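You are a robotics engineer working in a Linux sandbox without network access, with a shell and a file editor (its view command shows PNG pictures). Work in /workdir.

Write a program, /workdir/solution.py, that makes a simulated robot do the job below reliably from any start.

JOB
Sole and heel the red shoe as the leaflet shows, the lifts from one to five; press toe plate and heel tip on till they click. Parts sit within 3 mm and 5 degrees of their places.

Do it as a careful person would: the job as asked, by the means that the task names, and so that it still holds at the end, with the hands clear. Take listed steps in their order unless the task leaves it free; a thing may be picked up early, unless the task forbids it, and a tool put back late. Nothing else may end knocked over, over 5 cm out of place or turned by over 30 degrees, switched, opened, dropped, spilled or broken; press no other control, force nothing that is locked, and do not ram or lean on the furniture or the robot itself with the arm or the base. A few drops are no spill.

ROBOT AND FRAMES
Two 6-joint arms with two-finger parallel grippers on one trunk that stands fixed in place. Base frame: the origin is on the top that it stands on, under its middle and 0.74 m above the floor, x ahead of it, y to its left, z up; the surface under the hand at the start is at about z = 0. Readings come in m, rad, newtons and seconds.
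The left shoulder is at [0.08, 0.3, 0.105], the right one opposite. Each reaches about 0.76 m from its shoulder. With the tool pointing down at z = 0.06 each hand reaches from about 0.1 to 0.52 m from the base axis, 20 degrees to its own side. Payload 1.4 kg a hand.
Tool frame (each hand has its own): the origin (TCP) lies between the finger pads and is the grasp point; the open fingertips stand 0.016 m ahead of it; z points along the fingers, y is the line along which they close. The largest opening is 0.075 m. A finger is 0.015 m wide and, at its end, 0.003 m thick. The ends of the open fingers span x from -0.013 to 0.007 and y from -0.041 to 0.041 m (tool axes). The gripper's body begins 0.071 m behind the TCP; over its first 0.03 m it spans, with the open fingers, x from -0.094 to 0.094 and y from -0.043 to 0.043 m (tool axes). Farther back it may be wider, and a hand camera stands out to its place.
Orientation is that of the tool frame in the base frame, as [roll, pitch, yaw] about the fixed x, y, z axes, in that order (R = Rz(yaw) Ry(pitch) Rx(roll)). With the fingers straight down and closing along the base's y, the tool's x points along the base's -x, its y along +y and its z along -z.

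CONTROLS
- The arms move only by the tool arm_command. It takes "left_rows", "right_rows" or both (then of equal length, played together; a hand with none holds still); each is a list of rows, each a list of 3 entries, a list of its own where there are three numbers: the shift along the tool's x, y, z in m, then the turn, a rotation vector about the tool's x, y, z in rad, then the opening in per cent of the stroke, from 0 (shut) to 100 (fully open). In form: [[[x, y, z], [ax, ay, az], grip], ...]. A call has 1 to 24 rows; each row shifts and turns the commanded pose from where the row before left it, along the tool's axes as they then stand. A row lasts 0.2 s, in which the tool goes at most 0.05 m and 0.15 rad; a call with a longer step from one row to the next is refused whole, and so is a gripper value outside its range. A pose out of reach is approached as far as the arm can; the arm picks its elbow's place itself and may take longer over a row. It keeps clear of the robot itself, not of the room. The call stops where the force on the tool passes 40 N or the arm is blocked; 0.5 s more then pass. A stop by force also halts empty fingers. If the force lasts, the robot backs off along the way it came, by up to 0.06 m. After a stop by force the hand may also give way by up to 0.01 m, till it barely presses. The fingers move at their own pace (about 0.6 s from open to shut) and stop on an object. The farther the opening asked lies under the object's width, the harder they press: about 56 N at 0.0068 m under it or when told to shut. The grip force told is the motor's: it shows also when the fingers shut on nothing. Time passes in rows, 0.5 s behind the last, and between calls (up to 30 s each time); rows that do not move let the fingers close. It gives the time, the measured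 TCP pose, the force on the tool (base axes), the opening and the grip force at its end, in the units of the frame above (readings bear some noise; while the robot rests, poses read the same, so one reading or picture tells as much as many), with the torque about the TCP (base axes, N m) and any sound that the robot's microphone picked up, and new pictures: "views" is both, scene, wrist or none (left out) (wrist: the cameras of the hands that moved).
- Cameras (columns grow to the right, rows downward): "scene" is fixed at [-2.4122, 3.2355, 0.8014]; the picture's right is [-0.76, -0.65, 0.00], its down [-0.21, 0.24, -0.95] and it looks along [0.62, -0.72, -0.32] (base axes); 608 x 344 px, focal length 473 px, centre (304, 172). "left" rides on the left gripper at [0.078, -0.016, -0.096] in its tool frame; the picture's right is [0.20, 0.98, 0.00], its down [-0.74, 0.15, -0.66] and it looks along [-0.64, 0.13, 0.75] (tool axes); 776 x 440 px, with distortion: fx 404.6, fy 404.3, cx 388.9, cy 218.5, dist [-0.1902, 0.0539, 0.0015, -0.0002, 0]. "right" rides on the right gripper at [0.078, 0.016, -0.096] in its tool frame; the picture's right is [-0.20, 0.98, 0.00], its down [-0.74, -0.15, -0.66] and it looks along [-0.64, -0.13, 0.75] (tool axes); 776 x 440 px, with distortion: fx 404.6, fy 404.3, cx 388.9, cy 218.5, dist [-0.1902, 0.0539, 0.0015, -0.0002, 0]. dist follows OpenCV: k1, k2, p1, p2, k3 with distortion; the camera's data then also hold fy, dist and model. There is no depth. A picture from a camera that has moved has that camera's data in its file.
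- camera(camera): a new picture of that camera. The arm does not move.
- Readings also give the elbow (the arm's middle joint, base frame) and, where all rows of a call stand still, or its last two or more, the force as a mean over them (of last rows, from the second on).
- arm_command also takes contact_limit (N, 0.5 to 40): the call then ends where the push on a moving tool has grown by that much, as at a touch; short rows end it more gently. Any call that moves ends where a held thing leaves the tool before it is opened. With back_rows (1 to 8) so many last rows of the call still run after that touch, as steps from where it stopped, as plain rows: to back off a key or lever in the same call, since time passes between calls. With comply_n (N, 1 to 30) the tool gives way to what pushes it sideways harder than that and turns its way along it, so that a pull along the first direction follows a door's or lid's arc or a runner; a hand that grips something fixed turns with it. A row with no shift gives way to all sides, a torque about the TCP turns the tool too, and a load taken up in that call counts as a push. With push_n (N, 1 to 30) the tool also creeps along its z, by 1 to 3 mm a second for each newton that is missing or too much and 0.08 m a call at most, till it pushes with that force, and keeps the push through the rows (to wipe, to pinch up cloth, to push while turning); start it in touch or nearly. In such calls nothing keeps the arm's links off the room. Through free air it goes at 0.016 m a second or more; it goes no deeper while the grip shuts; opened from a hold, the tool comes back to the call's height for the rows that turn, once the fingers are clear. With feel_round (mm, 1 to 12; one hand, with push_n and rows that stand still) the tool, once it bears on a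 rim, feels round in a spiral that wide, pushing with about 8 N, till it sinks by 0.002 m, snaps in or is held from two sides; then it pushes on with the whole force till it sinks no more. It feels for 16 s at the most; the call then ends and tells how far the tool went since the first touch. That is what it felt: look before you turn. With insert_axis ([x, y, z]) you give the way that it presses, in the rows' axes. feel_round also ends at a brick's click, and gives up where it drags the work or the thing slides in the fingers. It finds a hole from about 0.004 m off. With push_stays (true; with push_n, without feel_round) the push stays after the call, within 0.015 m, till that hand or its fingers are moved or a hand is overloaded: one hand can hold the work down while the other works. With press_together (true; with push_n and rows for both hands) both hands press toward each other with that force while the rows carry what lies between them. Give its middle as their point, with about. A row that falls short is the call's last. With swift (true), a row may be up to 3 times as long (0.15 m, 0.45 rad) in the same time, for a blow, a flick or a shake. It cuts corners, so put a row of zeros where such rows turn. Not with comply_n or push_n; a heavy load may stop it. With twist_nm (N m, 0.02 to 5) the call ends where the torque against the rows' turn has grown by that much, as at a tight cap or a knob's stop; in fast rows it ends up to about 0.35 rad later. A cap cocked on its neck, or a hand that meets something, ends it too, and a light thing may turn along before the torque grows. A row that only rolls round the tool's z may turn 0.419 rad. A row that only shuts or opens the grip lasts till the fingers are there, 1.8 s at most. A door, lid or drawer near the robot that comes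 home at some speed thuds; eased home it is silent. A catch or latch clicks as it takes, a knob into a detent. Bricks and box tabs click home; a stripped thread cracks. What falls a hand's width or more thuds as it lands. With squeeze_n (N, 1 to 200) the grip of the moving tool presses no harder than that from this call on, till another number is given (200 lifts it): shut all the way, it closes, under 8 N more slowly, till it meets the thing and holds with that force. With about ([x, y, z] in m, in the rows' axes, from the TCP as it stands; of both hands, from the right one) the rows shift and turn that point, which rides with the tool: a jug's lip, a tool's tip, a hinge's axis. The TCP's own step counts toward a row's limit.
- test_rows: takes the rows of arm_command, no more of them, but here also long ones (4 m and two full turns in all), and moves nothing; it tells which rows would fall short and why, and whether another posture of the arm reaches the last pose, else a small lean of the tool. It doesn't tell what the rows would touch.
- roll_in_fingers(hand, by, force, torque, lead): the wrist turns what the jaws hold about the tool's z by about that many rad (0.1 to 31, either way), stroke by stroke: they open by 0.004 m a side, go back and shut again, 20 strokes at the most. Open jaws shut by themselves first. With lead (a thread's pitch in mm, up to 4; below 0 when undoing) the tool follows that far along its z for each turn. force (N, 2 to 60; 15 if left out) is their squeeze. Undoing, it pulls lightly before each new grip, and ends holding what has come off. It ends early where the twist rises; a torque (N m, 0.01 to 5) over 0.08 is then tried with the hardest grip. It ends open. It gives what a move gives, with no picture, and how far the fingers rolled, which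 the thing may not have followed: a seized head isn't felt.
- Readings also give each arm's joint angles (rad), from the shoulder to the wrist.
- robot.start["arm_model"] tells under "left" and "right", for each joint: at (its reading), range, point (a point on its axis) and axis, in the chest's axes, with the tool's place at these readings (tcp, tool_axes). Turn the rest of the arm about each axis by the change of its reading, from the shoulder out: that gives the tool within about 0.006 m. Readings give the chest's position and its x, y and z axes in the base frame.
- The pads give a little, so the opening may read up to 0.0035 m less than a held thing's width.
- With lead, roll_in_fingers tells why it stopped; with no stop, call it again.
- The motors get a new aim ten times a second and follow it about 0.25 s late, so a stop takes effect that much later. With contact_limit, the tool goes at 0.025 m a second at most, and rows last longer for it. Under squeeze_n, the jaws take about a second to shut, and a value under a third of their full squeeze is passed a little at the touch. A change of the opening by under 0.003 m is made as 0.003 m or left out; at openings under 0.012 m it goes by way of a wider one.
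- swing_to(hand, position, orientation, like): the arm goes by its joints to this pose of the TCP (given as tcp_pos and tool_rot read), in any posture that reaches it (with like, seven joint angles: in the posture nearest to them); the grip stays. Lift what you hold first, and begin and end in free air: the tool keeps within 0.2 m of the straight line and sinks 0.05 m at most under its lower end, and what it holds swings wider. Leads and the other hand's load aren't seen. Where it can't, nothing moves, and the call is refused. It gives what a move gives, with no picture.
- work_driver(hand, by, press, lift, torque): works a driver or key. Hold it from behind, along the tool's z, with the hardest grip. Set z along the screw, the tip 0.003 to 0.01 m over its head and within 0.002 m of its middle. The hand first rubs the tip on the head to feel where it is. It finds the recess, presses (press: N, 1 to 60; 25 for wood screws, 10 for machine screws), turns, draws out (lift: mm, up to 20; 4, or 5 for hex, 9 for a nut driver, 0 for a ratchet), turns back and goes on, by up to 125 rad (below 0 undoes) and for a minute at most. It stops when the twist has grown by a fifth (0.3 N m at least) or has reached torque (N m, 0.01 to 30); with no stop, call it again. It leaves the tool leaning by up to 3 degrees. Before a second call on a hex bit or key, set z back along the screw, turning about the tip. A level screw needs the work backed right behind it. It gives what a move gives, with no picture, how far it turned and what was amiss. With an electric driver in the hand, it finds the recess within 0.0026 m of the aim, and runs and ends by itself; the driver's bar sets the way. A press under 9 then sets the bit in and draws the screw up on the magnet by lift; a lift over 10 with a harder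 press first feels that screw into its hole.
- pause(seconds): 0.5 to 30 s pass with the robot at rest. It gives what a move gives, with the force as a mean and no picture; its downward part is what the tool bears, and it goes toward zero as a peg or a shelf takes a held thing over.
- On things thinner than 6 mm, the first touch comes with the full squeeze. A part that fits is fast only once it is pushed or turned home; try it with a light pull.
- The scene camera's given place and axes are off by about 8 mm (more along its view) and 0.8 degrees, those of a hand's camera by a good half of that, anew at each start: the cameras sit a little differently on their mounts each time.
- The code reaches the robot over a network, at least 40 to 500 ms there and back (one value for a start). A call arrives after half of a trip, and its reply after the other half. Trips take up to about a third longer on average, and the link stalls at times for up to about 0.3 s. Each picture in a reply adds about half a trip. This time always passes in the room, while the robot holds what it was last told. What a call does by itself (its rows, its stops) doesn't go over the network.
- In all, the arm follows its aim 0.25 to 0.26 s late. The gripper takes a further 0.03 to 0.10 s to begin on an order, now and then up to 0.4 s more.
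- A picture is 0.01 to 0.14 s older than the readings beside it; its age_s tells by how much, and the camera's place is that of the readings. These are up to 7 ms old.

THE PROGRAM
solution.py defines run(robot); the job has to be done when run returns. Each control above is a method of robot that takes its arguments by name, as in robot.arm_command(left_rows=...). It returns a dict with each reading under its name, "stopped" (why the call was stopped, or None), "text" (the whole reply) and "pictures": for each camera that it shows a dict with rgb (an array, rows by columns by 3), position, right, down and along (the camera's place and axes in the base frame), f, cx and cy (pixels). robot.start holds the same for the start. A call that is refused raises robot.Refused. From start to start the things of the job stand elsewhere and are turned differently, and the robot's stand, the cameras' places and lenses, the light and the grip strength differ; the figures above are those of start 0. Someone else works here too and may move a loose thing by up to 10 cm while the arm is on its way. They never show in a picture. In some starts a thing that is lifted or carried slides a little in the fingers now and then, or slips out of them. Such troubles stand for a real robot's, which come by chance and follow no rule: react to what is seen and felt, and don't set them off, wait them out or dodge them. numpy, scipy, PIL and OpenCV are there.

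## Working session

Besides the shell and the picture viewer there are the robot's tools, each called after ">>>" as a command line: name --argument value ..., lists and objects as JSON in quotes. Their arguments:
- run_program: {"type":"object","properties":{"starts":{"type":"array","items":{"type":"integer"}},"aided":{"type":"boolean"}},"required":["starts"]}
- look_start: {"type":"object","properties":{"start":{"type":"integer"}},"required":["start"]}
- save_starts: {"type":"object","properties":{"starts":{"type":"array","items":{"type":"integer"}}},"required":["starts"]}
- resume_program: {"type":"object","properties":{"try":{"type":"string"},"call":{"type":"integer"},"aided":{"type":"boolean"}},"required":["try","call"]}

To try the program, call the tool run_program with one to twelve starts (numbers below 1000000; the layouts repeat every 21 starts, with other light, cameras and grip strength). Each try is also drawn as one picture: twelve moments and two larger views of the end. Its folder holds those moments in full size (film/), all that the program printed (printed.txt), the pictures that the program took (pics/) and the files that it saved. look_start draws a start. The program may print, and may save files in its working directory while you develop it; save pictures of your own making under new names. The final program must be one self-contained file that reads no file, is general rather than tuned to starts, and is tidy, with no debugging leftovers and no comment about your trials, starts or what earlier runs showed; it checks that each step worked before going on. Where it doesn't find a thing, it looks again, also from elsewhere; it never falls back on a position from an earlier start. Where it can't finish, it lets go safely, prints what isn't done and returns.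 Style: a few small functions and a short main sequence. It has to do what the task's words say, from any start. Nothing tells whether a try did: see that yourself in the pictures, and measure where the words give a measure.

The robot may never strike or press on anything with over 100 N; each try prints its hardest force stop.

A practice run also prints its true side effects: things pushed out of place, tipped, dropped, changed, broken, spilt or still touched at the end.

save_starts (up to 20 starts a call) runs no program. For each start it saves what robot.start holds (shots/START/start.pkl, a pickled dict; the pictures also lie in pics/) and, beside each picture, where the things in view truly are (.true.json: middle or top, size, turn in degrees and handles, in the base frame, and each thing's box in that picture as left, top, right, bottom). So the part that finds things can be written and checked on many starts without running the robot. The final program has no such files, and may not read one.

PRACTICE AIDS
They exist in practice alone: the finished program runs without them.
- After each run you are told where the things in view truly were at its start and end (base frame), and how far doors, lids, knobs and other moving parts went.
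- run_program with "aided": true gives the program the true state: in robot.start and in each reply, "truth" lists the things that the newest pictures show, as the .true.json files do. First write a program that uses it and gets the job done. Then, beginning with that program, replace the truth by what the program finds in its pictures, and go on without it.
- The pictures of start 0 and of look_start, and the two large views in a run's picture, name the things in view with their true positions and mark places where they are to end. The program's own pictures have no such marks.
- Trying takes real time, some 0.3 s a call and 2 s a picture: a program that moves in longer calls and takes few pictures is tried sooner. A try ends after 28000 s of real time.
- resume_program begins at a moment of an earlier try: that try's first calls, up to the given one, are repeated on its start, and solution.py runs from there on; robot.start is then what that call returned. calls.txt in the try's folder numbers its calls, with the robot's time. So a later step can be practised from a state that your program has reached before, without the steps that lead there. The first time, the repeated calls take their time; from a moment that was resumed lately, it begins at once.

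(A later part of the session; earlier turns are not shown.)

```bash
cd /workdir; cat src/c_vision.py src/d_arm.py
```

```text
# ---------------------------------------------------------------- pictures

FOCAL, CENTRE, CANVAS = 404.6, np.array([480., 270.]), (960, 540)
LENS = np.array([[FOCAL, 0, CENTRE[0]], [0, FOCAL, CENTRE[1]], [0, 0, 1]])
LOOSE = spread(3, 3)
Fit = namedtuple("Fit", "pose support share info")


def project(points):
    return FOCAL * points[..., :2] / np.maximum(points[..., 2:], 0.02) + CENTRE


def rates(T, points, normals):
    """By how many pixels the edge points of a shape at T move along their normals, for each small motion of it."""
    X = apply(T, points)
    pull = FOCAL / X[:, 2:] * np.c_[normals, -(normals * X[:, :2]).sum(1) / X[:, 2]] @ T[:3, :3]
    return np.c_[pull, np.cross(points, pull)]


def facing(T):
    """How squarely the top of a thing at T faces the camera, from -1 to 1."""
    return -unit(T[:3, 3]) @ T[:3, 2]


def pixels(image, uv):
    u, v = np.moveaxis(np.rint(uv).clip(0, np.array(CANVAS) - 1).astype(int), -1, 0)
    return image[v, u]


def suits(part, rgb):
    """How well colours suit a part, from 0 to 1."""
    red, green, blue = np.moveaxis(np.log(rgb + 10), -1, 0)
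    slack = (0.12, 0.2, 0.4) + 0.25 * np.r_[np.abs(part.colour[:2]) + (part.colour[2] < 3.3), 0]
    return 1 / (1 + norm((np.stack([red - green, blue - green, green], -1) - part.colour) / slack, axis=-1) ** 4 / 60)


def meet(eye, uv, height):
    """Where the rays of a camera through these pixels meet a level plane."""
    rays = np.c_[(uv - CENTRE) / FOCAL, np.ones(len(uv))] @ eye[:3, :3].T
    return eye[:3, 3] + rays * (height - eye[2, 3]) / np.minimum(rays[:, 2:], -0.01)


def distinct(moves, scores, apart, count):
    """The best moves, no two of them near each other."""
    moves, best = moves[np.argsort(-scores)[:20000]], []
    while len(moves) and len(best) < count:
        best.append(moves[0])
        moves = moves[(np.abs(moves - moves[0]) > apart).any(1)]
    return np.array(best)


def hidden(points, eye, planes, margin):
    """Which points the eye cannot see for a convex solid, given by its planes."""
    out = points @ planes[:, :3].T + planes[:, 3] - margin
    rate = (eye - points) @ planes[:, :3].T
    t = -out / np.where(np.abs(rate) < 1e-9, 1e-9, rate)
    enter = np.where(rate <= -1e-9, t, 0).max(1).clip(0)
    return enter < np.where(rate > -1e-9, t, 1).min(1).clip(None, 1)


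class View:
    """An undistorted hand camera picture with its colour gradients. Poses are in the camera's frame."""

    def __init__(self, picture):
        lens = np.array([[picture["f"], 0, picture["cx"]], [0, picture["fy"], picture["cy"]], [0, 0, 1]])
        maps = cv2.initUndistortRectifyMap(lens, np.array(picture["dist"], float), None, LENS, CANVAS, cv2.CV_32FC1)
        raw = picture["rgb"].astype(np.float32)
        self.rgb = cv2.remap(raw, *maps, cv2.INTER_CUBIC, borderMode=cv2.BORDER_REPLICATE).clip(0, 255)
        covered = cv2.remap(np.ones(raw.shape[:2], np.uint8), *maps, cv2.INTER_NEAREST)
        self.inside = cv2.erode(covered, np.ones((9, 9))) > 0
        smooth, light = cv2.GaussianBlur(self.rgb, (0, 0), 0.7), 32 * (cv2.GaussianBlur(self.rgb, (0, 0), 8) + 30)
        self.gx, self.gy = cv2.Scharr(smooth, -1, 1, 0) / light, cv2.Scharr(smooth, -1, 0, 1) / light
        self.blockers, self.maps = [], {}

    def unblocked(self, X, blockers):
        """Which points lie in the picture with nothing in front of them."""
        seen = pixels(self.inside, project(X)) & (X[:, 2] > 0.03)
        for shape, T in [*self.blockers, *blockers]:
            back = inv(T)
            for _, planes, _ in shape.solids:
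                seen[seen] = ~hidden(apply(back, X[seen]), back[:3, 3], planes, 0.7 * MM)
        return seen

    def edges(self, shape, T, blockers=()):
        """The shape's edge points in sight, and the normals of the edges in the picture."""
        eye = inv(T)[:3, 3]
        sight = unit(eye - shape.points)
        points = shape.points + shape.radii[:, None] * unit(np.cross(shape.tangents, sight))
        X = apply(T, points)
        seen = self.unblocked(X, blockers) & ((shape.walls * sight).sum(1) >= 0.2 * norm(shape.walls, axis=1))
        for owner, planes, _ in shape.solids:
            k = seen & (shape.owners != owner)
            seen[k] = ~hidden(points[k], eye, planes, 0.2 * MM)
        along = project(X + 1e-4 * shape.tangents @ T[:3, :3].T) - project(X)
        return points[seen], unit(along[seen] @ [[0, 1], [-1, 0]])

    def profile(self, uv, normals, reach):
        """At half-pixel steps along each normal: the strength of the nearest edge, its offset and its firmness."""
        steps = np.arange(-reach - 0.5, reach + 0.6, 0.5)
        grid = (uv[:, None] + steps[:, None] * normals[:, None]).astype(np.float32)
        gx, gy = (cv2.remap(g, grid, None, cv2.INTER_CUBIC) for g in (self.gx, self.gy))
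        nx, ny = normals.T[:, :, None, None]
        power = norm(gx * nx + gy * ny, axis=2)
        firm = (power - norm(gy * nx - gx * ny, axis=2)).clip(0)[:, 1:-1]
        a, b, c = power[:, :-2], power[:, 1:-1], power[:, 2:]
        peak = (b >= a) & (b > c) & (b > 0.3 * cv2.dilate(power, np.ones((1, 11)))[:, 1:-1])
        offsets = steps[1:-1] + (0.25 * (a - c) / np.minimum(a - 2 * b + c, -1e-9)).clip(-0.5, 0.5)
        return b, offsets, peak * firm ** 2 / (firm ** 2 + 0.03 ** 2)

    def measure(self, uv, normals, reach):
        """Offset and firmness of the best edge along each normal, nearer ones being preferred."""
        power, offsets, firm = self.profile(uv, normals, reach + 0.5)
        best = np.arange(len(uv)), (firm * power ** 0.3 * np.exp(-(offsets / reach) ** 2)).argmax(1)
        return offsets[best], firm[best]

    def refine(self, shape, T, sigma, blockers=(), prior=None, reaches=(2, 2)):
        """Pull the pose T onto the picture's edges, held softly to the prior pose."""
        prior, hold = T if prior is None else prior, np.diag(1 / sigma ** 2)
        for reach in reaches:
            points, normals = self.edges(shape, T, blockers)
            if len(points) < 15:
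                return Fit(T, 0., 0, np.zeros((6, 6)))
            uv = project(apply(T, points))
            offsets, firm = self.measure(uv, normals, reach)
            target = (uv * normals).sum(1) + offsets
            for _ in range(3):
                miss, J = target - (project(apply(T, points)) * normals).sum(1), rates(T, points, normals)
                weight = 0.5 * firm / (1 + (miss / (0.3 * reach)) ** 2)
                info = J.T * weight @ J
                T = T @ exp(np.linalg.solve(info + hold, J.T @ (weight * miss) - hold @ log(inv(prior) @ T)))
        support = firm * np.exp(-(miss / 1.2) ** 2)
        return Fit(T, support.mean(), len(points) / min((~shape.walls.any(1)).sum(), 500), info)

    def lock(self, shape, T, doubt, blockers=()):
        """The likeliest pose of a shape that is expected at T with the covariance doubt."""
        rng, root = np.random.default_rng(0), np.linalg.cholesky(doubt)
        points, normals = self.edges(shape, T, blockers)
        if len(points) < 15:
            return T
        points, normals = points[::len(points) // 300 + 1], normals[::len(points) // 300 + 1]
        J = (rates(T, points, normals) @ root).astype(np.float32)
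        off = norm(J, axis=1).mean()
        if off > 7:
            return self.search(shape, T, rng.normal(size=(min(int(4 * off ** 2.5), 20000), 6)) @ root.T, blockers)[0].pose
        firm, moves = self.profile(project(apply(T, points)), normals, 25)[2], np.zeros((1, 6))
        for scatter, count in (1.3, 2500), (0.5, 30), (0.3, 30), (0.2, 30), (0.1, 30):
            moves = np.r_[moves, (moves[:, None] + scatter * rng.normal(size=(len(moves), count, 6))).reshape(-1, 6)]
            near = np.exp(-(np.subtract.outer(*[np.arange(101) / 2] * 2) / max(1.2, 0.3 * scatter * off)) ** 2)
            at = (2 * moves.astype(np.float32) @ J.T + 50.5).clip(0, 100).astype(np.int32)
            score = 60 * (firm @ near).clip(0, 1)[np.arange(len(J)), at].mean(1) - (moves ** 2).sum(1) / 2
            moves = moves[np.argsort(-score)[:30]]
        return T @ exp(root @ moves[0])

    def track(self, shape, T, doubt, blockers=()):
        """The fit, by this picture alone, of a shape that is expected at T with the covariance doubt."""
        return self.refine(shape, self.lock(shape, T, doubt, blockers), LOOSE, blockers)

    def check(self, shape, T, tight, wide):
        """The fit of a shape that ought to be at T, and whether it plainly is elsewhere."""
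        near, far = (self.refine(shape, self.lock(shape, T, np.diag(sigma ** 2)), sigma, prior=T) for sigma in (tight, wide))
        return (far, True) if far.support > near.support + 0.08 else (near, False)

    def response(self, blur):
        """For eight directions, how near each pixel is to an edge across that direction."""
        if not self.maps:
            self.maps[0] = []
            xx, xy, yy = ((a * b) @ np.ones(3, np.float32) for a, b in
                          [(self.gx, self.gx), (self.gx, self.gy), (self.gy, self.gy)])
            for angle in np.arange(8) * np.pi / 8:
                c, s = float(np.cos(angle)), float(np.sin(angle))
                across = (c * c * xx + 2 * c * s * xy + s * s * yy).clip(0)
                firm = (np.sqrt(across) - 1.5 * np.sqrt((xx + yy - across).clip(0))).clip(0)
                self.maps[0].append(cv2.blur(firm ** 2 / (firm ** 2 + 0.03 ** 2), (3, 3)) * self.inside)
        if blur not in self.maps:
            near = [cv2.GaussianBlur(cv2.dilate(firm, np.ones((blur, blur))), (0, 0), blur / 2) for firm in self.maps[0]]
            clutter = cv2.blur(sum(near) / 8, (21, 21))
            self.maps[blur] = np.stack([firm - clutter for firm in near], -1)
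        return self.maps[blur]

    def free(self, blockers):
        """Mask of the picture outside the blockers."""
        mask = self.inside.astype(np.uint8)
        for shape, T in [*self.blockers, *blockers]:
            for _, _, corners in shape.solids:
                outline = cv2.convexHull(project(apply(T, corners)).clip(-3000, 3000).astype(np.int32))
                cv2.fillConvexPoly(mask, outline, 0)
        return cv2.erode(mask, np.ones((7, 7))) > 0

    def scores(self, shape, T, moves, blur, free, count=60):
        """How well the shape's outline lies on edges, for many moves away from the pose T."""
        if len(moves) > 4000:
            return np.concatenate([self.scores(shape, T, some, blur, free, count) for some in np.array_split(moves, 4)])
        always = np.flatnonzero(~shape.walls.any(1) & (shape.radii == 0))
        k = always[np.linspace(0, len(always) - 1, count).astype(int)]
        R = (T[:3, :3] @ Rotation.from_rotvec(moves[:, 3:]).as_matrix()).astype(np.float32).reshape(-1, 3)
        X, D = ((R @ v[k].T.astype(np.float32)).reshape(-1, 3, count) for v in (shape.points, shape.tangents))
        X += apply(T, moves[:, :3]).astype(np.float32)[:, :, None]
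        x, y = (X[:, i] / np.maximum(X[:, 2], 0.02) for i in (0, 1))
        way = np.rint(np.arctan2(D[:, 0] - x * D[:, 2], y * D[:, 2] - D[:, 1]) * (8 / np.pi)).astype(np.int32) & 7
        u, v = ((FOCAL * w + size / 2 + 0.5).clip(0, size - 1).astype(np.int32) for w, size in zip((x, y), CANVAS))
        at = v * CANVAS[0] + u
        seen = free.ravel()[at]
        return (self.response(blur).ravel()[at * 8 + way] * seen).sum(1) / (0.6 * seen.sum(1) + 0.4 * count)

    def search(self, shape, T, moves, blockers=(), sigma=LOOSE, keep=3):
        """Fits of the shape, the best first, starting from many moves away from the pose T."""
        rng, free, scatter = np.random.default_rng(0), self.free(blockers), moves.std(0) + 1e-6
        centre, size = moves.mean(0), np.ptp(shape.points, axis=0).max()
        pixel = np.median(norm(apply(T, moves[:, :3]), axis=1)) / FOCAL * np.r_[1, 1, 1, [2 / size] * 3]
        moves = distinct(moves, self.scores(shape, T, moves, 9, free, 36), 14 * pixel, 20 * keep)
        for blur in (9, 5, 5, 3, 3):
            near = moves[:, None] + rng.normal(size=(len(moves), 30, 6)) * 0.6 * np.minimum(blur * pixel, scatter)
            near[:, 0] = moves
            score = self.scores(shape, T, near.reshape(-1, 6), blur, free).reshape(len(moves), -1)
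            moves, score = near[np.arange(len(moves)), score.argmax(1)], score.max(1)
        fits = [self.refine(shape, T @ exp(move), sigma, blockers, T @ exp(np.where(scatter > sigma, move, centre)),
                            (6, 4, 3, 2, 2))
                for move in distinct(moves, score, np.maximum(5 * pixel, scatter / 5), keep)]
        return sorted(fits, key=lambda fit: -fit.support * min(fit.share, 0.6))

    def colour(self, part, T, blockers=()):
        """The colour of the part's face at T."""
        X = apply(T, np.r_[part.face, 0.9 * part.face + 0.1 * np.roll(part.face, len(part.face) // 2, 0)])
        X = X[self.unblocked(X, blockers)]
        return np.median(pixels(self.rgb, project(X)), axis=0) if len(X) > 3 else np.array([0., 255, 0])
# ---------------------------------------------------------------- arms

def camera_pose(picture):
    axes = np.transpose([picture[key] for key in ("right", "down", "along")])
    return pose(picture["position"], Rotation.from_matrix(axes).as_rotvec())


class Arm:
    """One arm. Poses of its tool are true ones: the readings put right by the calibration."""

    MASSES = np.array([0, 0, 1.15, 0.73, 0.22, 0.4, 0.7])
    SOFTNESS = np.array([0, 0.04, 0.03, 0.7, 0.8, 0.29]) * DEG
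    PLAY = np.array([0.08, 0.03, 0.01, 0.01, 0.045, 0.055]) * DEG

    def __init__(self, robot, hand):
        self.robot, self.hand, start = robot, hand, robot.start
        model = start["arm_model"][hand]
        self.moving = np.ptp(model["range"], axis=1) > 0.1
        self.at, self.limits, points, axes = (np.array(model[key])[self.moving] for key in ("at", "range", "point", "axis"))
        self.points, self.axes = points + start["chest position"], unit(axes)
        turn = Rotation.from_matrix(np.transpose(model["tool_axes"])).as_rotvec()
        self.home = pose(np.add(model["tcp"], start["chest position"]), turn)
        self.base, self.offsets, self.flange, self.local = np.eye(4), np.zeros(6), np.eye(4), np.eye(4)
        self.q, self.slack, self.opening = None, np.zeros(6), 100
        self.held, self.grasp, self.anchor, self.span = None, None, None, 0
        self.heard, self.bias = "", np.eye(4)
        self.read(start)
        self.aim = self.reading
        self.mount = self.told_mount = inv(self.reading) @ camera_pose(start["pictures"][hand])

    def chain(self, q):
        """The tool's pose, the joints' twists and the torques of the arm's weight."""
        T, axes, points = np.eye(4), [], []
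        for axis, point, angle in zip(self.axes, self.points, q - self.at):
            axes.append(T[:3, :3] @ axis)
            points.append(apply(T, point))
            joint = pose(turn=axis * angle)
            joint[:3, 3] = point - joint[:3, :3] @ point
            T = T @ joint
        T, axes, points = T @ self.home, np.array(axes), np.array(points)
        levers = np.r_[points, [apply(T, np.array([0.01, 0, -0.1]))]] - points[:, None]
        moments = (np.triu(np.tile(self.MASSES, (6, 1)))[:, :, None] * levers).sum(1)
        torques = 9.81 * (axes[:, 1] * moments[:, 0] - axes[:, 0] * moments[:, 1])
        return T, np.c_[np.cross(points, axes), axes].T, torques

    def joints(self, T, q):
        """The joint angles near q that give a pose; None where there are none."""
        for _ in range(50):
            now, twists, _ = self.chain(q)
            miss = log(inv(now) @ T)
            if np.abs(miss).max() < 1e-5:
                return q
            J = adjoint(inv(now)) @ twists
            step = np.linalg.solve(J.T @ J + 1e-6 * np.eye(6), J.T @ miss)
            q = q + step * min(1, 0.4 / np.abs(step).max())
        return None

    def read(self, reply):
        told = {key[len(self.hand) + 1:]: value for key, value in reply.items() if key.startswith(self.hand)}
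        self.force, self.width = np.array(told["ft_force"]), told["grip_width"]
        turn = Rotation.from_euler("xyz", told["tool_rot"]).as_rotvec()
        self.told = pose(told["tcp_pos"], turn)
        self.stand(self.told @ self.bias, np.array(told["joint angles"])[self.moving])

    def stand(self, reading, angles):
        """Take in a reading of the tool's pose, and reckon how the joints bend and where they stand in their play."""
        q = self.joints(reading, angles)
        q = angles if q is None else q
        self.slack = (self.slack - (q - (q if self.q is None else self.q))).clip(-self.PLAY, self.PLAY)
        self.reading, self.q, self.bent = reading, q, q + self.slack + self.SOFTNESS * self.chain(q)[2]

    def tool(self, q=None):
        """The tool's true pose, now or at other joint readings."""
        bent = self.bent if q is None else q + self.SOFTNESS * self.chain(q)[2]
        return self.base @ self.chain(bent + self.offsets)[0] @ self.flange @ self.local

    def camera(self):
        return self.tool() @ self.mount

    def solve(self, T, q):
        """The joint readings at which the tool truly stands at T; None where there are none."""
        q = self.joints(inv(self.base) @ T @ inv(self.flange @ self.local), q)
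        return None if q is None else q - self.offsets - self.SOFTNESS * self.chain(q - self.offsets)[2]

    def nearest(self, T, spare=0.015):
        """The joint readings for T, cut back to the joints' limits."""
        for seed in self.q, self.at:
            q = self.solve(T, seed)
            if q is not None:
                return q.clip(self.limits[:, 0] + spare, self.limits[:, 1] - spare)
        raise Missed(f"The {self.hand} hand cannot reach a place.")

    def margin(self, T):
        """How far the joints stay from their limits with the tool at T."""
        q = self.solve(T, self.at)
        return -1 if q is None else min((q - self.limits[:, 0]).min(), (self.limits[:, 1] - q).min())

    def reaches(self, *poses):
        """Whether the arm can go through these poses without meeting itself."""
        way = [self.aim] + [self.chain(self.nearest(T))[0] for T in poses]
        return "fall short" not in self.robot.test_rows(**{self.hand + "_rows": self.rows(way)})["text"]

    def rows(self, way):
        steps = [log(inv(a) @ b) for a, b in zip(way, way[1:])]
        return [[step[:3].tolist(), step[3:].tolist(), self.opening] for step in steps]

    def send(self, rows, **options):
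        """Play the rows; tell whether they ran to their end."""
        for first in range(0, len(rows), 24):
            reply = self.robot.arm_command(**{self.hand + "_rows": rows[first:first + 24]}, views="none", **options)
            self.read(reply)
            self.heard += str(reply.get("heard", ""))
            stopped = reply["stopped"] or any("out of reach" in key for key in reply)
            self.aim = self.reading if stopped else self.aim
            if self.held and self.width < self.span - 9 * MM:
                raise Missed(f"The {self.held.name} slipped from the fingers.")
            if stopped:
                return False
        return True

    def follow(self, way, **options):
        """Go along poses as they read."""
        self.aim = way[-1]
        return self.send(self.rows(way), **options)

    def swing(self, *stations, pace=0.03):
        """Go by the joints through the stations."""
        way = [self.chain(self.q)[0]]
        for a, b in zip((self.q, *stations), stations):
            fine = [self.chain(q)[0] for q in np.linspace(a, b, 9)]
            steps = np.array([log(inv(A) @ B) for A, B in zip(fine, fine[1:])])
            count = int(8 * max(norm(steps[:, :3], axis=1).max() / pace, norm(steps[:, 3:], axis=1).max() / 0.13)) + 1
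            way += [self.chain(q)[0] for q in np.linspace(a, b, count + 1)[1:]]
        return self.follow(way)

    def line(self, start, end, pace, **options):
        step = log(inv(start) @ end)
        count = int(max(norm(step[:3]) / pace, norm(step[3:]) / 0.08)) + 1
        return self.follow([start @ exp(step * t) for t in np.linspace(0, 1, count + 1)], **options)

    def go(self, T, gain=0.7, pace=0.01, **options):
        """Go straight to a pose, making up the given share of what the last move fell short by."""
        q = self.nearest(T)
        q = q - (self.slack + self.q - q).clip(-self.PLAY, self.PLAY)
        return self.line(self.aim @ exp(gain * log(inv(self.aim) @ self.reading)), self.chain(q)[0], pace, **options)

    def shift(self, by, pace=0.01, **options):
        """Shift the commanded pose, which may lie beyond a touch."""
        turn = self.aim[:3, :3] @ self.tool()[:3, :3].T
        return self.line(self.aim, pose(turn @ by) @ self.aim, pace, **options)

    def open(self, width, **options):
        """Set the opening of the fingers."""
        self.opening = float(np.clip(100 * width / 0.075, 0, 100))
        self.send([[[0, 0, 0], [0, 0, 0], self.opening]] * 2, **options)

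    def press(self, force):
        """Push straight down, feeling round for the way in."""
        self.send(self.rows([self.aim] * 4), push_n=force, feel_round=3, insert_axis=(-self.tool()[2, :3]).tolist())
        self.aim = self.reading

    def picture(self):
        picture = self.robot.camera(camera=self.hand)["pictures"][self.hand]
        self.stand(camera_pose(picture) @ inv(self.told_mount), self.q)
        self.bias = inv(self.told) @ self.reading
        return View(picture)
```

```bash
cd /workdir; cat src/e_world.py src/f_route.py
```

```text
# ---------------------------------------------------------------- the world

class Mark:
    """A thing at rest, with what is known of its pose before any picture."""

    def __init__(self, shape, T, sigma):
        self.shape, self.pose, self.prior, self.sigma, self.columns = shape, T, T, sigma, None


class World:
    """Where the things lie and how the arms err, as all pictures so far are best explained."""

    ARM_SIGMA = np.r_[spread((15, 8, 8), 1), np.array([1, 1, 1, 4, 4, 4]) * DEG, spread(1, 0.25)]
    LOCAL_SIGMA, FIT_SIGMA = spread(0.3, 0.1), spread(0.15, 0.3)

    def __init__(self, robot):
        self.left, self.right = self.arms = Arm(robot, "left"), Arm(robot, "right")
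        self.left.columns, self.right.columns = np.arange(36).reshape(2, 18)
        self.marks, self.shots, self.shoe, self.boards = [], [], None, {}
        self.loose, self.places, self.last, self.blocked = list(PARTS), {}, {}, []
        self.covariance = np.diag(np.tile(self.ARM_SIGMA, 2) ** 2)

    def add(self, shape, T, sigma):
        mark = Mark(shape, T, sigma)
        mark.columns = len(self.covariance) + np.arange(6)
        self.marks.append(mark)
        self.covariance = block_diag(self.covariance, np.diag(sigma ** 2))
        return mark

    def effects(self, arm, bent):
        """The tool's pose at these joint angles, and how each error of the arm moves it."""
        chain, twists, _ = arm.chain(bent + arm.offsets)
        back = adjoint(inv(chain @ arm.flange))
        return arm.base @ chain @ arm.flange, np.c_[back, back @ twists, np.eye(6)]

    def adjust(self):
        """One Gauss-Newton step on the arms' errors and the marks' poses. Each picture has a small error of its own."""
        hold = 1 / np.concatenate([self.ARM_SIGMA] * 2 + [mark.sigma for mark in self.marks]) ** 2
        state = np.concatenate([np.r_[log(arm.base), arm.offsets, log(arm.flange)] for arm in self.arms]
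                               + [log(inv(mark.prior) @ mark.pose) for mark in self.marks])
        H, g, systems = np.diag(hold), -hold * state, []
        for shot in self.shots:
            tool, effects = self.effects(shot.arm, shot.bent)
            columns = np.concatenate([shot.arm.columns] + [mark.columns for mark in shot.fits])
            misses = [log(inv(tool @ shot.arm.mount @ fit.pose) @ mark.pose) for mark, fit in shot.fits.items()]
            B = np.vstack([-adjoint(inv(mark.pose) @ tool) for mark in shot.fits])
            W, J = shot.info * shot.trust[:, None], np.c_[B @ effects, np.eye(len(B))]
            gain = np.linalg.solve(np.diag(shot.calm / self.LOCAL_SIGMA ** 2) + B.T @ W @ B, B.T @ W)
            pull = J.T @ (W - W @ B @ gain)
            H[np.ix_(columns, columns)] += pull @ J
            g[columns] -= pull @ np.concatenate(misses)
            systems.append((shot, columns, np.concatenate(misses), J, B, gain))
        self.covariance = inv(H)
        step = self.covariance @ g
        for arm in self.arms:
            base, offsets, flange = step[arm.columns].reshape(3, 6)
            arm.base, arm.offsets, arm.flange = arm.base @ exp(base), arm.offsets + offsets, arm.flange @ exp(flange)
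        for mark in self.marks:
            mark.pose = mark.pose @ exp(step[mark.columns])
        for shot, columns, miss, J, B, gain in systems:
            miss = miss + J @ step[columns]
            local = -gain @ miss
            miss = miss + B @ local
            shot.trust = np.repeat(1 / (1 + (miss * (shot.info @ miss)).reshape(-1, 6).sum(1) / 12), 6)
            shot.calm, shot.arm.local = min(1, 10 / (4 + norm(local / self.LOCAL_SIGMA) ** 2)), exp(local)
        return np.abs(step).max()

    def note(self, arm, fits):
        """Take in the fits of one picture."""
        floor = np.diag(self.FIT_SIGMA ** 2)
        info = block_diag(*[fit.info @ inv(np.eye(6) + floor @ fit.info) for fit in fits.values()])
        self.shots.append(SimpleNamespace(arm=arm, bent=arm.bent, fits=fits, info=info, trust=np.ones(len(info)), calm=1))
        for turn in range(8):
            if self.adjust() < 0.002 and turn:
                break

    def doubt(self, arm, mark):
        """The covariance of the mark's pose as the arm's camera will see it."""
        tool, effects = self.effects(arm, arm.bent)
        B, columns = -adjoint(inv(mark.pose) @ tool), np.r_[arm.columns, mark.columns]
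        J = np.c_[B @ effects, np.eye(6)]
        return J @ self.covariance[np.ix_(columns, columns)] @ J.T + B * (2 * self.LOCAL_SIGMA) ** 2 @ B.T

    def sight(self, view, arm, mark):
        """The fit of a mark where it is expected; None where it does not show there."""
        T = inv(arm.camera()) @ mark.pose
        blockers = [] if mark is self.shoe else [(self.shoe.shape, inv(arm.camera()) @ self.shoe.pose)]
        if norm(T[:3, 3]) > 0.45 or len(view.edges(mark.shape, T, blockers)[0]) < 25:
            return None
        fit = view.track(mark.shape, T, 2 * self.doubt(arm, mark), blockers)
        return fit if fit.support > 0.5 and fit.share > 0.2 and (mark is self.shoe or facing(fit.pose) > 0.25) else None

    def snap(self, arm):
        """A picture in which the fingers are known to hide things."""
        view = arm.picture()
        view.blockers = [(finger_shape(arm.width), inv(arm.mount))]
        return view

    def look(self, arm):
        """Take a picture and learn from all known things in it. Gives the view and their fits."""
        view = self.snap(arm)
        if arm.held and arm.anchor is not None:
            self.fit_held(view, arm)
        fits = {mark: fit for mark in [self.shoe, *self.places.values()] if (fit := self.sight(view, arm, mark))}
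        if fits:
            self.note(arm, fits)
        else:
            arm.local = np.eye(4)
        return view, fits

    def fit_held(self, view, arm):
        """Find how the held part sits in the fingers: as it was taken, unless it has plainly slid."""
        shape = arm.held.shape
        for wide in spread(2, 4), spread(6, 12):
            fit, moved = view.check(shape, inv(arm.mount) @ arm.anchor, spread(0.35, (0.4, 0.4, 1)), wide)
            if fit.support > 0.6:
                break
        if fit.support < 0.4:
            raise Missed(f"The {arm.held.name} does not show in the fingers.")
        arm.grasp = arm.mount @ fit.pose
        arm.anchor = arm.grasp if moved else arm.anchor
        view.blockers.append((shape, fit.pose))

    def fit_fingers(self, arm):
        """Find how the camera sits on the hand, from its open fingers; tell whether they showed well."""
        moves = np.random.default_rng(0).normal(size=(6000, 6)) * spread((6, 4, 6), 0)
        fit = arm.picture().search(finger_shape(arm.width), inv(arm.mount), moves, sigma=spread(6, 0.3))[0]
        if fit.support > 0.7:
            arm.mount = inv(fit.pose)
        return fit.support > 0.7

    def spot_shoe(self, arm):
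        """Seek the shoe at the largest red patch in a picture; tell whether it is there."""
        view, eye = self.snap(arm), arm.camera()
        red, green, blue = cv2.GaussianBlur(view.rgb, (0, 0), 2).transpose(2, 0, 1) + 10
        _, labels, sizes, _ = cv2.connectedComponentsWithStats(((red > 2.3 * np.maximum(green, blue))
                                                                & view.free(())).astype(np.uint8))
        if sizes[1:, 4].max(initial=0) < 2500:
            return False
        patch = meet(eye, np.argwhere(labels == 1 + sizes[1:, 4].argmax())[::10, ::-1], SHOE_HEIGHT - 0.005)
        middle, shape, fits = patch.mean(0), shoe_shape(), []
        way = np.linalg.svd(patch - middle, full_matrices=False)[2][0]
        moves = np.random.default_rng(0).normal(size=(30000, 6)) * spread((18, 18, 10), (3, 3, 7))
        moves = moves @ adjoint(pose((0.09, 0, 0.02))).T
        for yaw in np.arctan2(way[1], way[0]) + np.array([0, np.pi]):
            T = level((*middle[:2], SHOE_HEIGHT), yaw) @ pose((-0.08, 0, 0))
            fits += view.search(shape, inv(eye) @ T, moves)
        fit = max(fits, key=lambda fit: fit.support * min(fit.share, 0.6))
        if fit.support < 0.55 or fit.share < 0.5:
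            return False
        T = eye @ fit.pose
        self.shoe = self.add(shape, level((*T[:2, 3], SHOE_HEIGHT), heading(T)), spread((50, 50, 2), (0.1, 0.1, 20)))
        self.note(arm, {self.shoe: fit})
        return True

    def guesses(self, part, eye, uv):
        """Batches of poses for a part that shows at these pixels: level, then tipped, leaning or on the shoe."""
        rng = np.random.default_rng(len(self.shots))
        yaws = np.arange(0, 2 * np.pi, max(5 * MM / norm(part.shape.points, axis=1).max(), 3 * DEG))
        kinds = [(part.foot + np.array([0, BOARD_HEIGHT, BLOCK_HEIGHT, BLOCK_HEIGHT]), 0, len(uv) * len(yaws)),
                 (np.linspace(0.005, 0.04), 16 * DEG, 150000), (np.linspace(0.12, 0.17), 12 * DEG, 150000)]
        for heights, sway, count in kinds[:3 if part in self.last else 1]:
            k = rng.permutation(max(count, len(uv) * len(yaws)))[:count]
            places = meet(eye, uv[k % len(uv)], rng.choice(heights, (count, 1)) + part.thick) - (0, 0, part.thick)
            turns = Rotation.from_euler("xyz", np.c_[sway * rng.normal(size=(count, 2)), yaws[k // len(uv) % len(yaws)]])
            by_shoe = self.shoe.shape.distances(apply(inv(self.shoe.pose), places)) < 0.045
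            moves = np.c_[places, turns.as_rotvec()][by_shoe | (heights[0] < 0.1)]
            if len(moves) > 50:
                yield moves, bool(heights[0] > 0.1)

    def spot(self, view, arm, part):
        """Seek a part anywhere in the picture; tell whether it is there."""
        eye = arm.camera()
        others = [(mark.shape, inv(eye) @ mark.pose) for mark in [self.shoe, *self.places.values()]]
        small = cv2.resize(view.rgb, None, fx=1 / 3, fy=1 / 3, interpolation=cv2.INTER_AREA)
        likely = cv2.dilate(cv2.erode((suits(part, small) > 0.7).astype(np.uint8), np.ones((2, 2))), np.ones((5, 5)))
        uv = 6 * np.argwhere(likely[::2, ::2] & view.free(others[1:])[::6, ::6])[:, ::-1]
        spots = meet(eye, uv, BLOCK_HEIGHT)
        uv = uv[(norm(spots - eye[:3, 3], axis=1) < 0.4) & (norm(spots - arm.points[0], axis=1) < 0.57)]
        for moves, on_shoe in self.guesses(part, eye, uv) if len(uv) else ():
            for fit in view.search(part.shape, inv(eye), moves, others[on_shoe:], keep=4):
                colour = view.colour(part, fit.pose, others[on_shoe:])
                rivals = [suits(other, colour) for other in HEEL_PARTS if part in HEEL_PARTS]
                clear = fit.support > 0.65 and fit.share > 0.7 and facing(fit.pose) > 0.35
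                if clear and suits(part, colour) >= max([0.6, *rivals]):
                    self.place(part, eye @ fit.pose)
                    self.note(arm, {self.places[part]: fit})
                    return True
        return False

    def place(self, part, T, shift=10, turn=5):
        """Expect a part at T. One that is low down and nearly level lies flat."""
        flat = tilt(T) < 5 * DEG and T[2, 3] < 0.05
        T = level(T[:3, 3], heading(T)) if flat else T
        self.places[part] = self.add(part.shape, T, spread(shift, (0.4, 0.4, turn) if flat else turn))

    def lay_out(self, part):
        """The first part found on its block tells where its board and the other parts on that are."""
        mark = self.places[part]
        if part.board not in self.boards and abs(mark.pose[2, 3] - part.home[2, 3]) < 5 * MM:
            self.boards[part.board] = Shape().add(part.board, inv(part.home)), mark
            for other in self.loose:
                if other.board is part.board and other is not part:
                    self.place(other, mark.pose @ inv(part.home) @ other.home, 3, 2)

    def forget(self, part):
        self.last[part] = self.places.pop(part).pose[:3, 3]

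    def obstacles(self, spare=None):
        """The shapes and poses of all known things but the spared part."""
        things = [(self.shoe.shape, self.shoe), (PINS, self.shoe), *self.boards.values()] if self.shoe else []
        things += [(part.shape, mark) for part, mark in self.places.items() if part is not spare]
        return [(shape, mark.pose) for shape, mark in things]

    def nearer(self, point):
        """The arms, first the one on whose side a point lies."""
        return self.arms if point[1] > 0.06 else self.arms[::-1]

    def seat(self, part):
        return self.shoe.pose @ part.seat

    def join(self, part):
        """From now on the part belongs to the shoe."""
        self.shoe.shape.add(part.shape, part.seat)
        self.loose.remove(part)
        self.places.pop(part, None)
# ---------------------------------------------------------------- ways through free air

def clearance(world, arm, T, width=None, spare=None):
    """About how much more room than they need the hand at T and what it holds have."""
    points, need = hand_points(round(arm.width if width is None else width, 3))
    if arm.held:
        load = apply(arm.grasp, arm.held.shape.points[::3])
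        points, need = np.r_[points, load], np.r_[need, [1.5 * MM] * len(load)]
    points = apply(T, points)
    return (np.min([points[:, 2]] + [shape.distances(apply(inv(P), points)) for shape, P in world.obstacles(spare)], 0) - need).min()


def tucked(q):
    """The posture drawn in and raised, in which the arm swings over everything."""
    return np.r_[q[0], -0.32, 1.714, 1.429, np.pi / 2, q[5]]


def room(world, arm, stations):
    """The least clearance on the way through the stations."""
    return min(clearance(world, arm, arm.tool(q)) for a, b in zip(stations, stations[1:]) for q in np.linspace(a, b, 9)[1:])


def way_out(world, arm, q):
    """Stations from q to the tucked posture that keep clear of things."""
    T, ways = arm.tool(q), [[q, tucked(q)]]
    wanted = min(0.015, clearance(world, arm, T))
    for shift in [(0, 0, 0.03), (-0.04, 0, 0.02), (0, 0.04, 0.03), (0, 0.07, 0.06), (-0.07, 0, 0.02), (0, -0.05, 0.04)]:
        if room(world, arm, ways[-1]) >= wanted:
            return ways[-1]
        if arm.margin(pose(shift) @ T) > -0.3:
            aside = arm.nearest(pose(shift) @ T, 0.04)
            ways.append([q, aside, tucked(aside)])
    return max(ways, key=lambda way: room(world, arm, way))


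def travel(world, arm, T=None):
    """Go to a pose through free air, or with none to the resting posture."""
    q = tucked(arm.at) if T is None else arm.nearest(T, 0.04)
    near = norm(log(inv(arm.tool()) @ arm.tool(q)) / spread(120, 50)) < 1
    direct = near and room(world, arm, [arm.q, q]) > 0.012
    if not arm.swing(*([q] if direct else way_out(world, arm, arm.q)[1:] + way_out(world, arm, q)[::-1])):
        raise Missed(f"The {arm.hand} arm did not get through.")


def gaze(world, arm, target, yaw, distance):
    """Bring a place into the camera's view, clear of the fingers; tell whether that can be done."""
    for farther, lean in product((0, 0.03, 0.06), np.arange(0, 36, 4) * DEG):
        sight = apply(arm.mount, (distance + farther) * unit(np.array([0, -0.17, 1])))
        T = pose(target) @ pointing(yaw, lean) @ pose(-sight)
        if arm.margin(T) > 0.08 and T[2, 3] > 0.075 and clearance(world, arm, T) > 0.012:
            try:
                travel(world, arm, T)
            except Missed:
                return False
            return True
    return False
```

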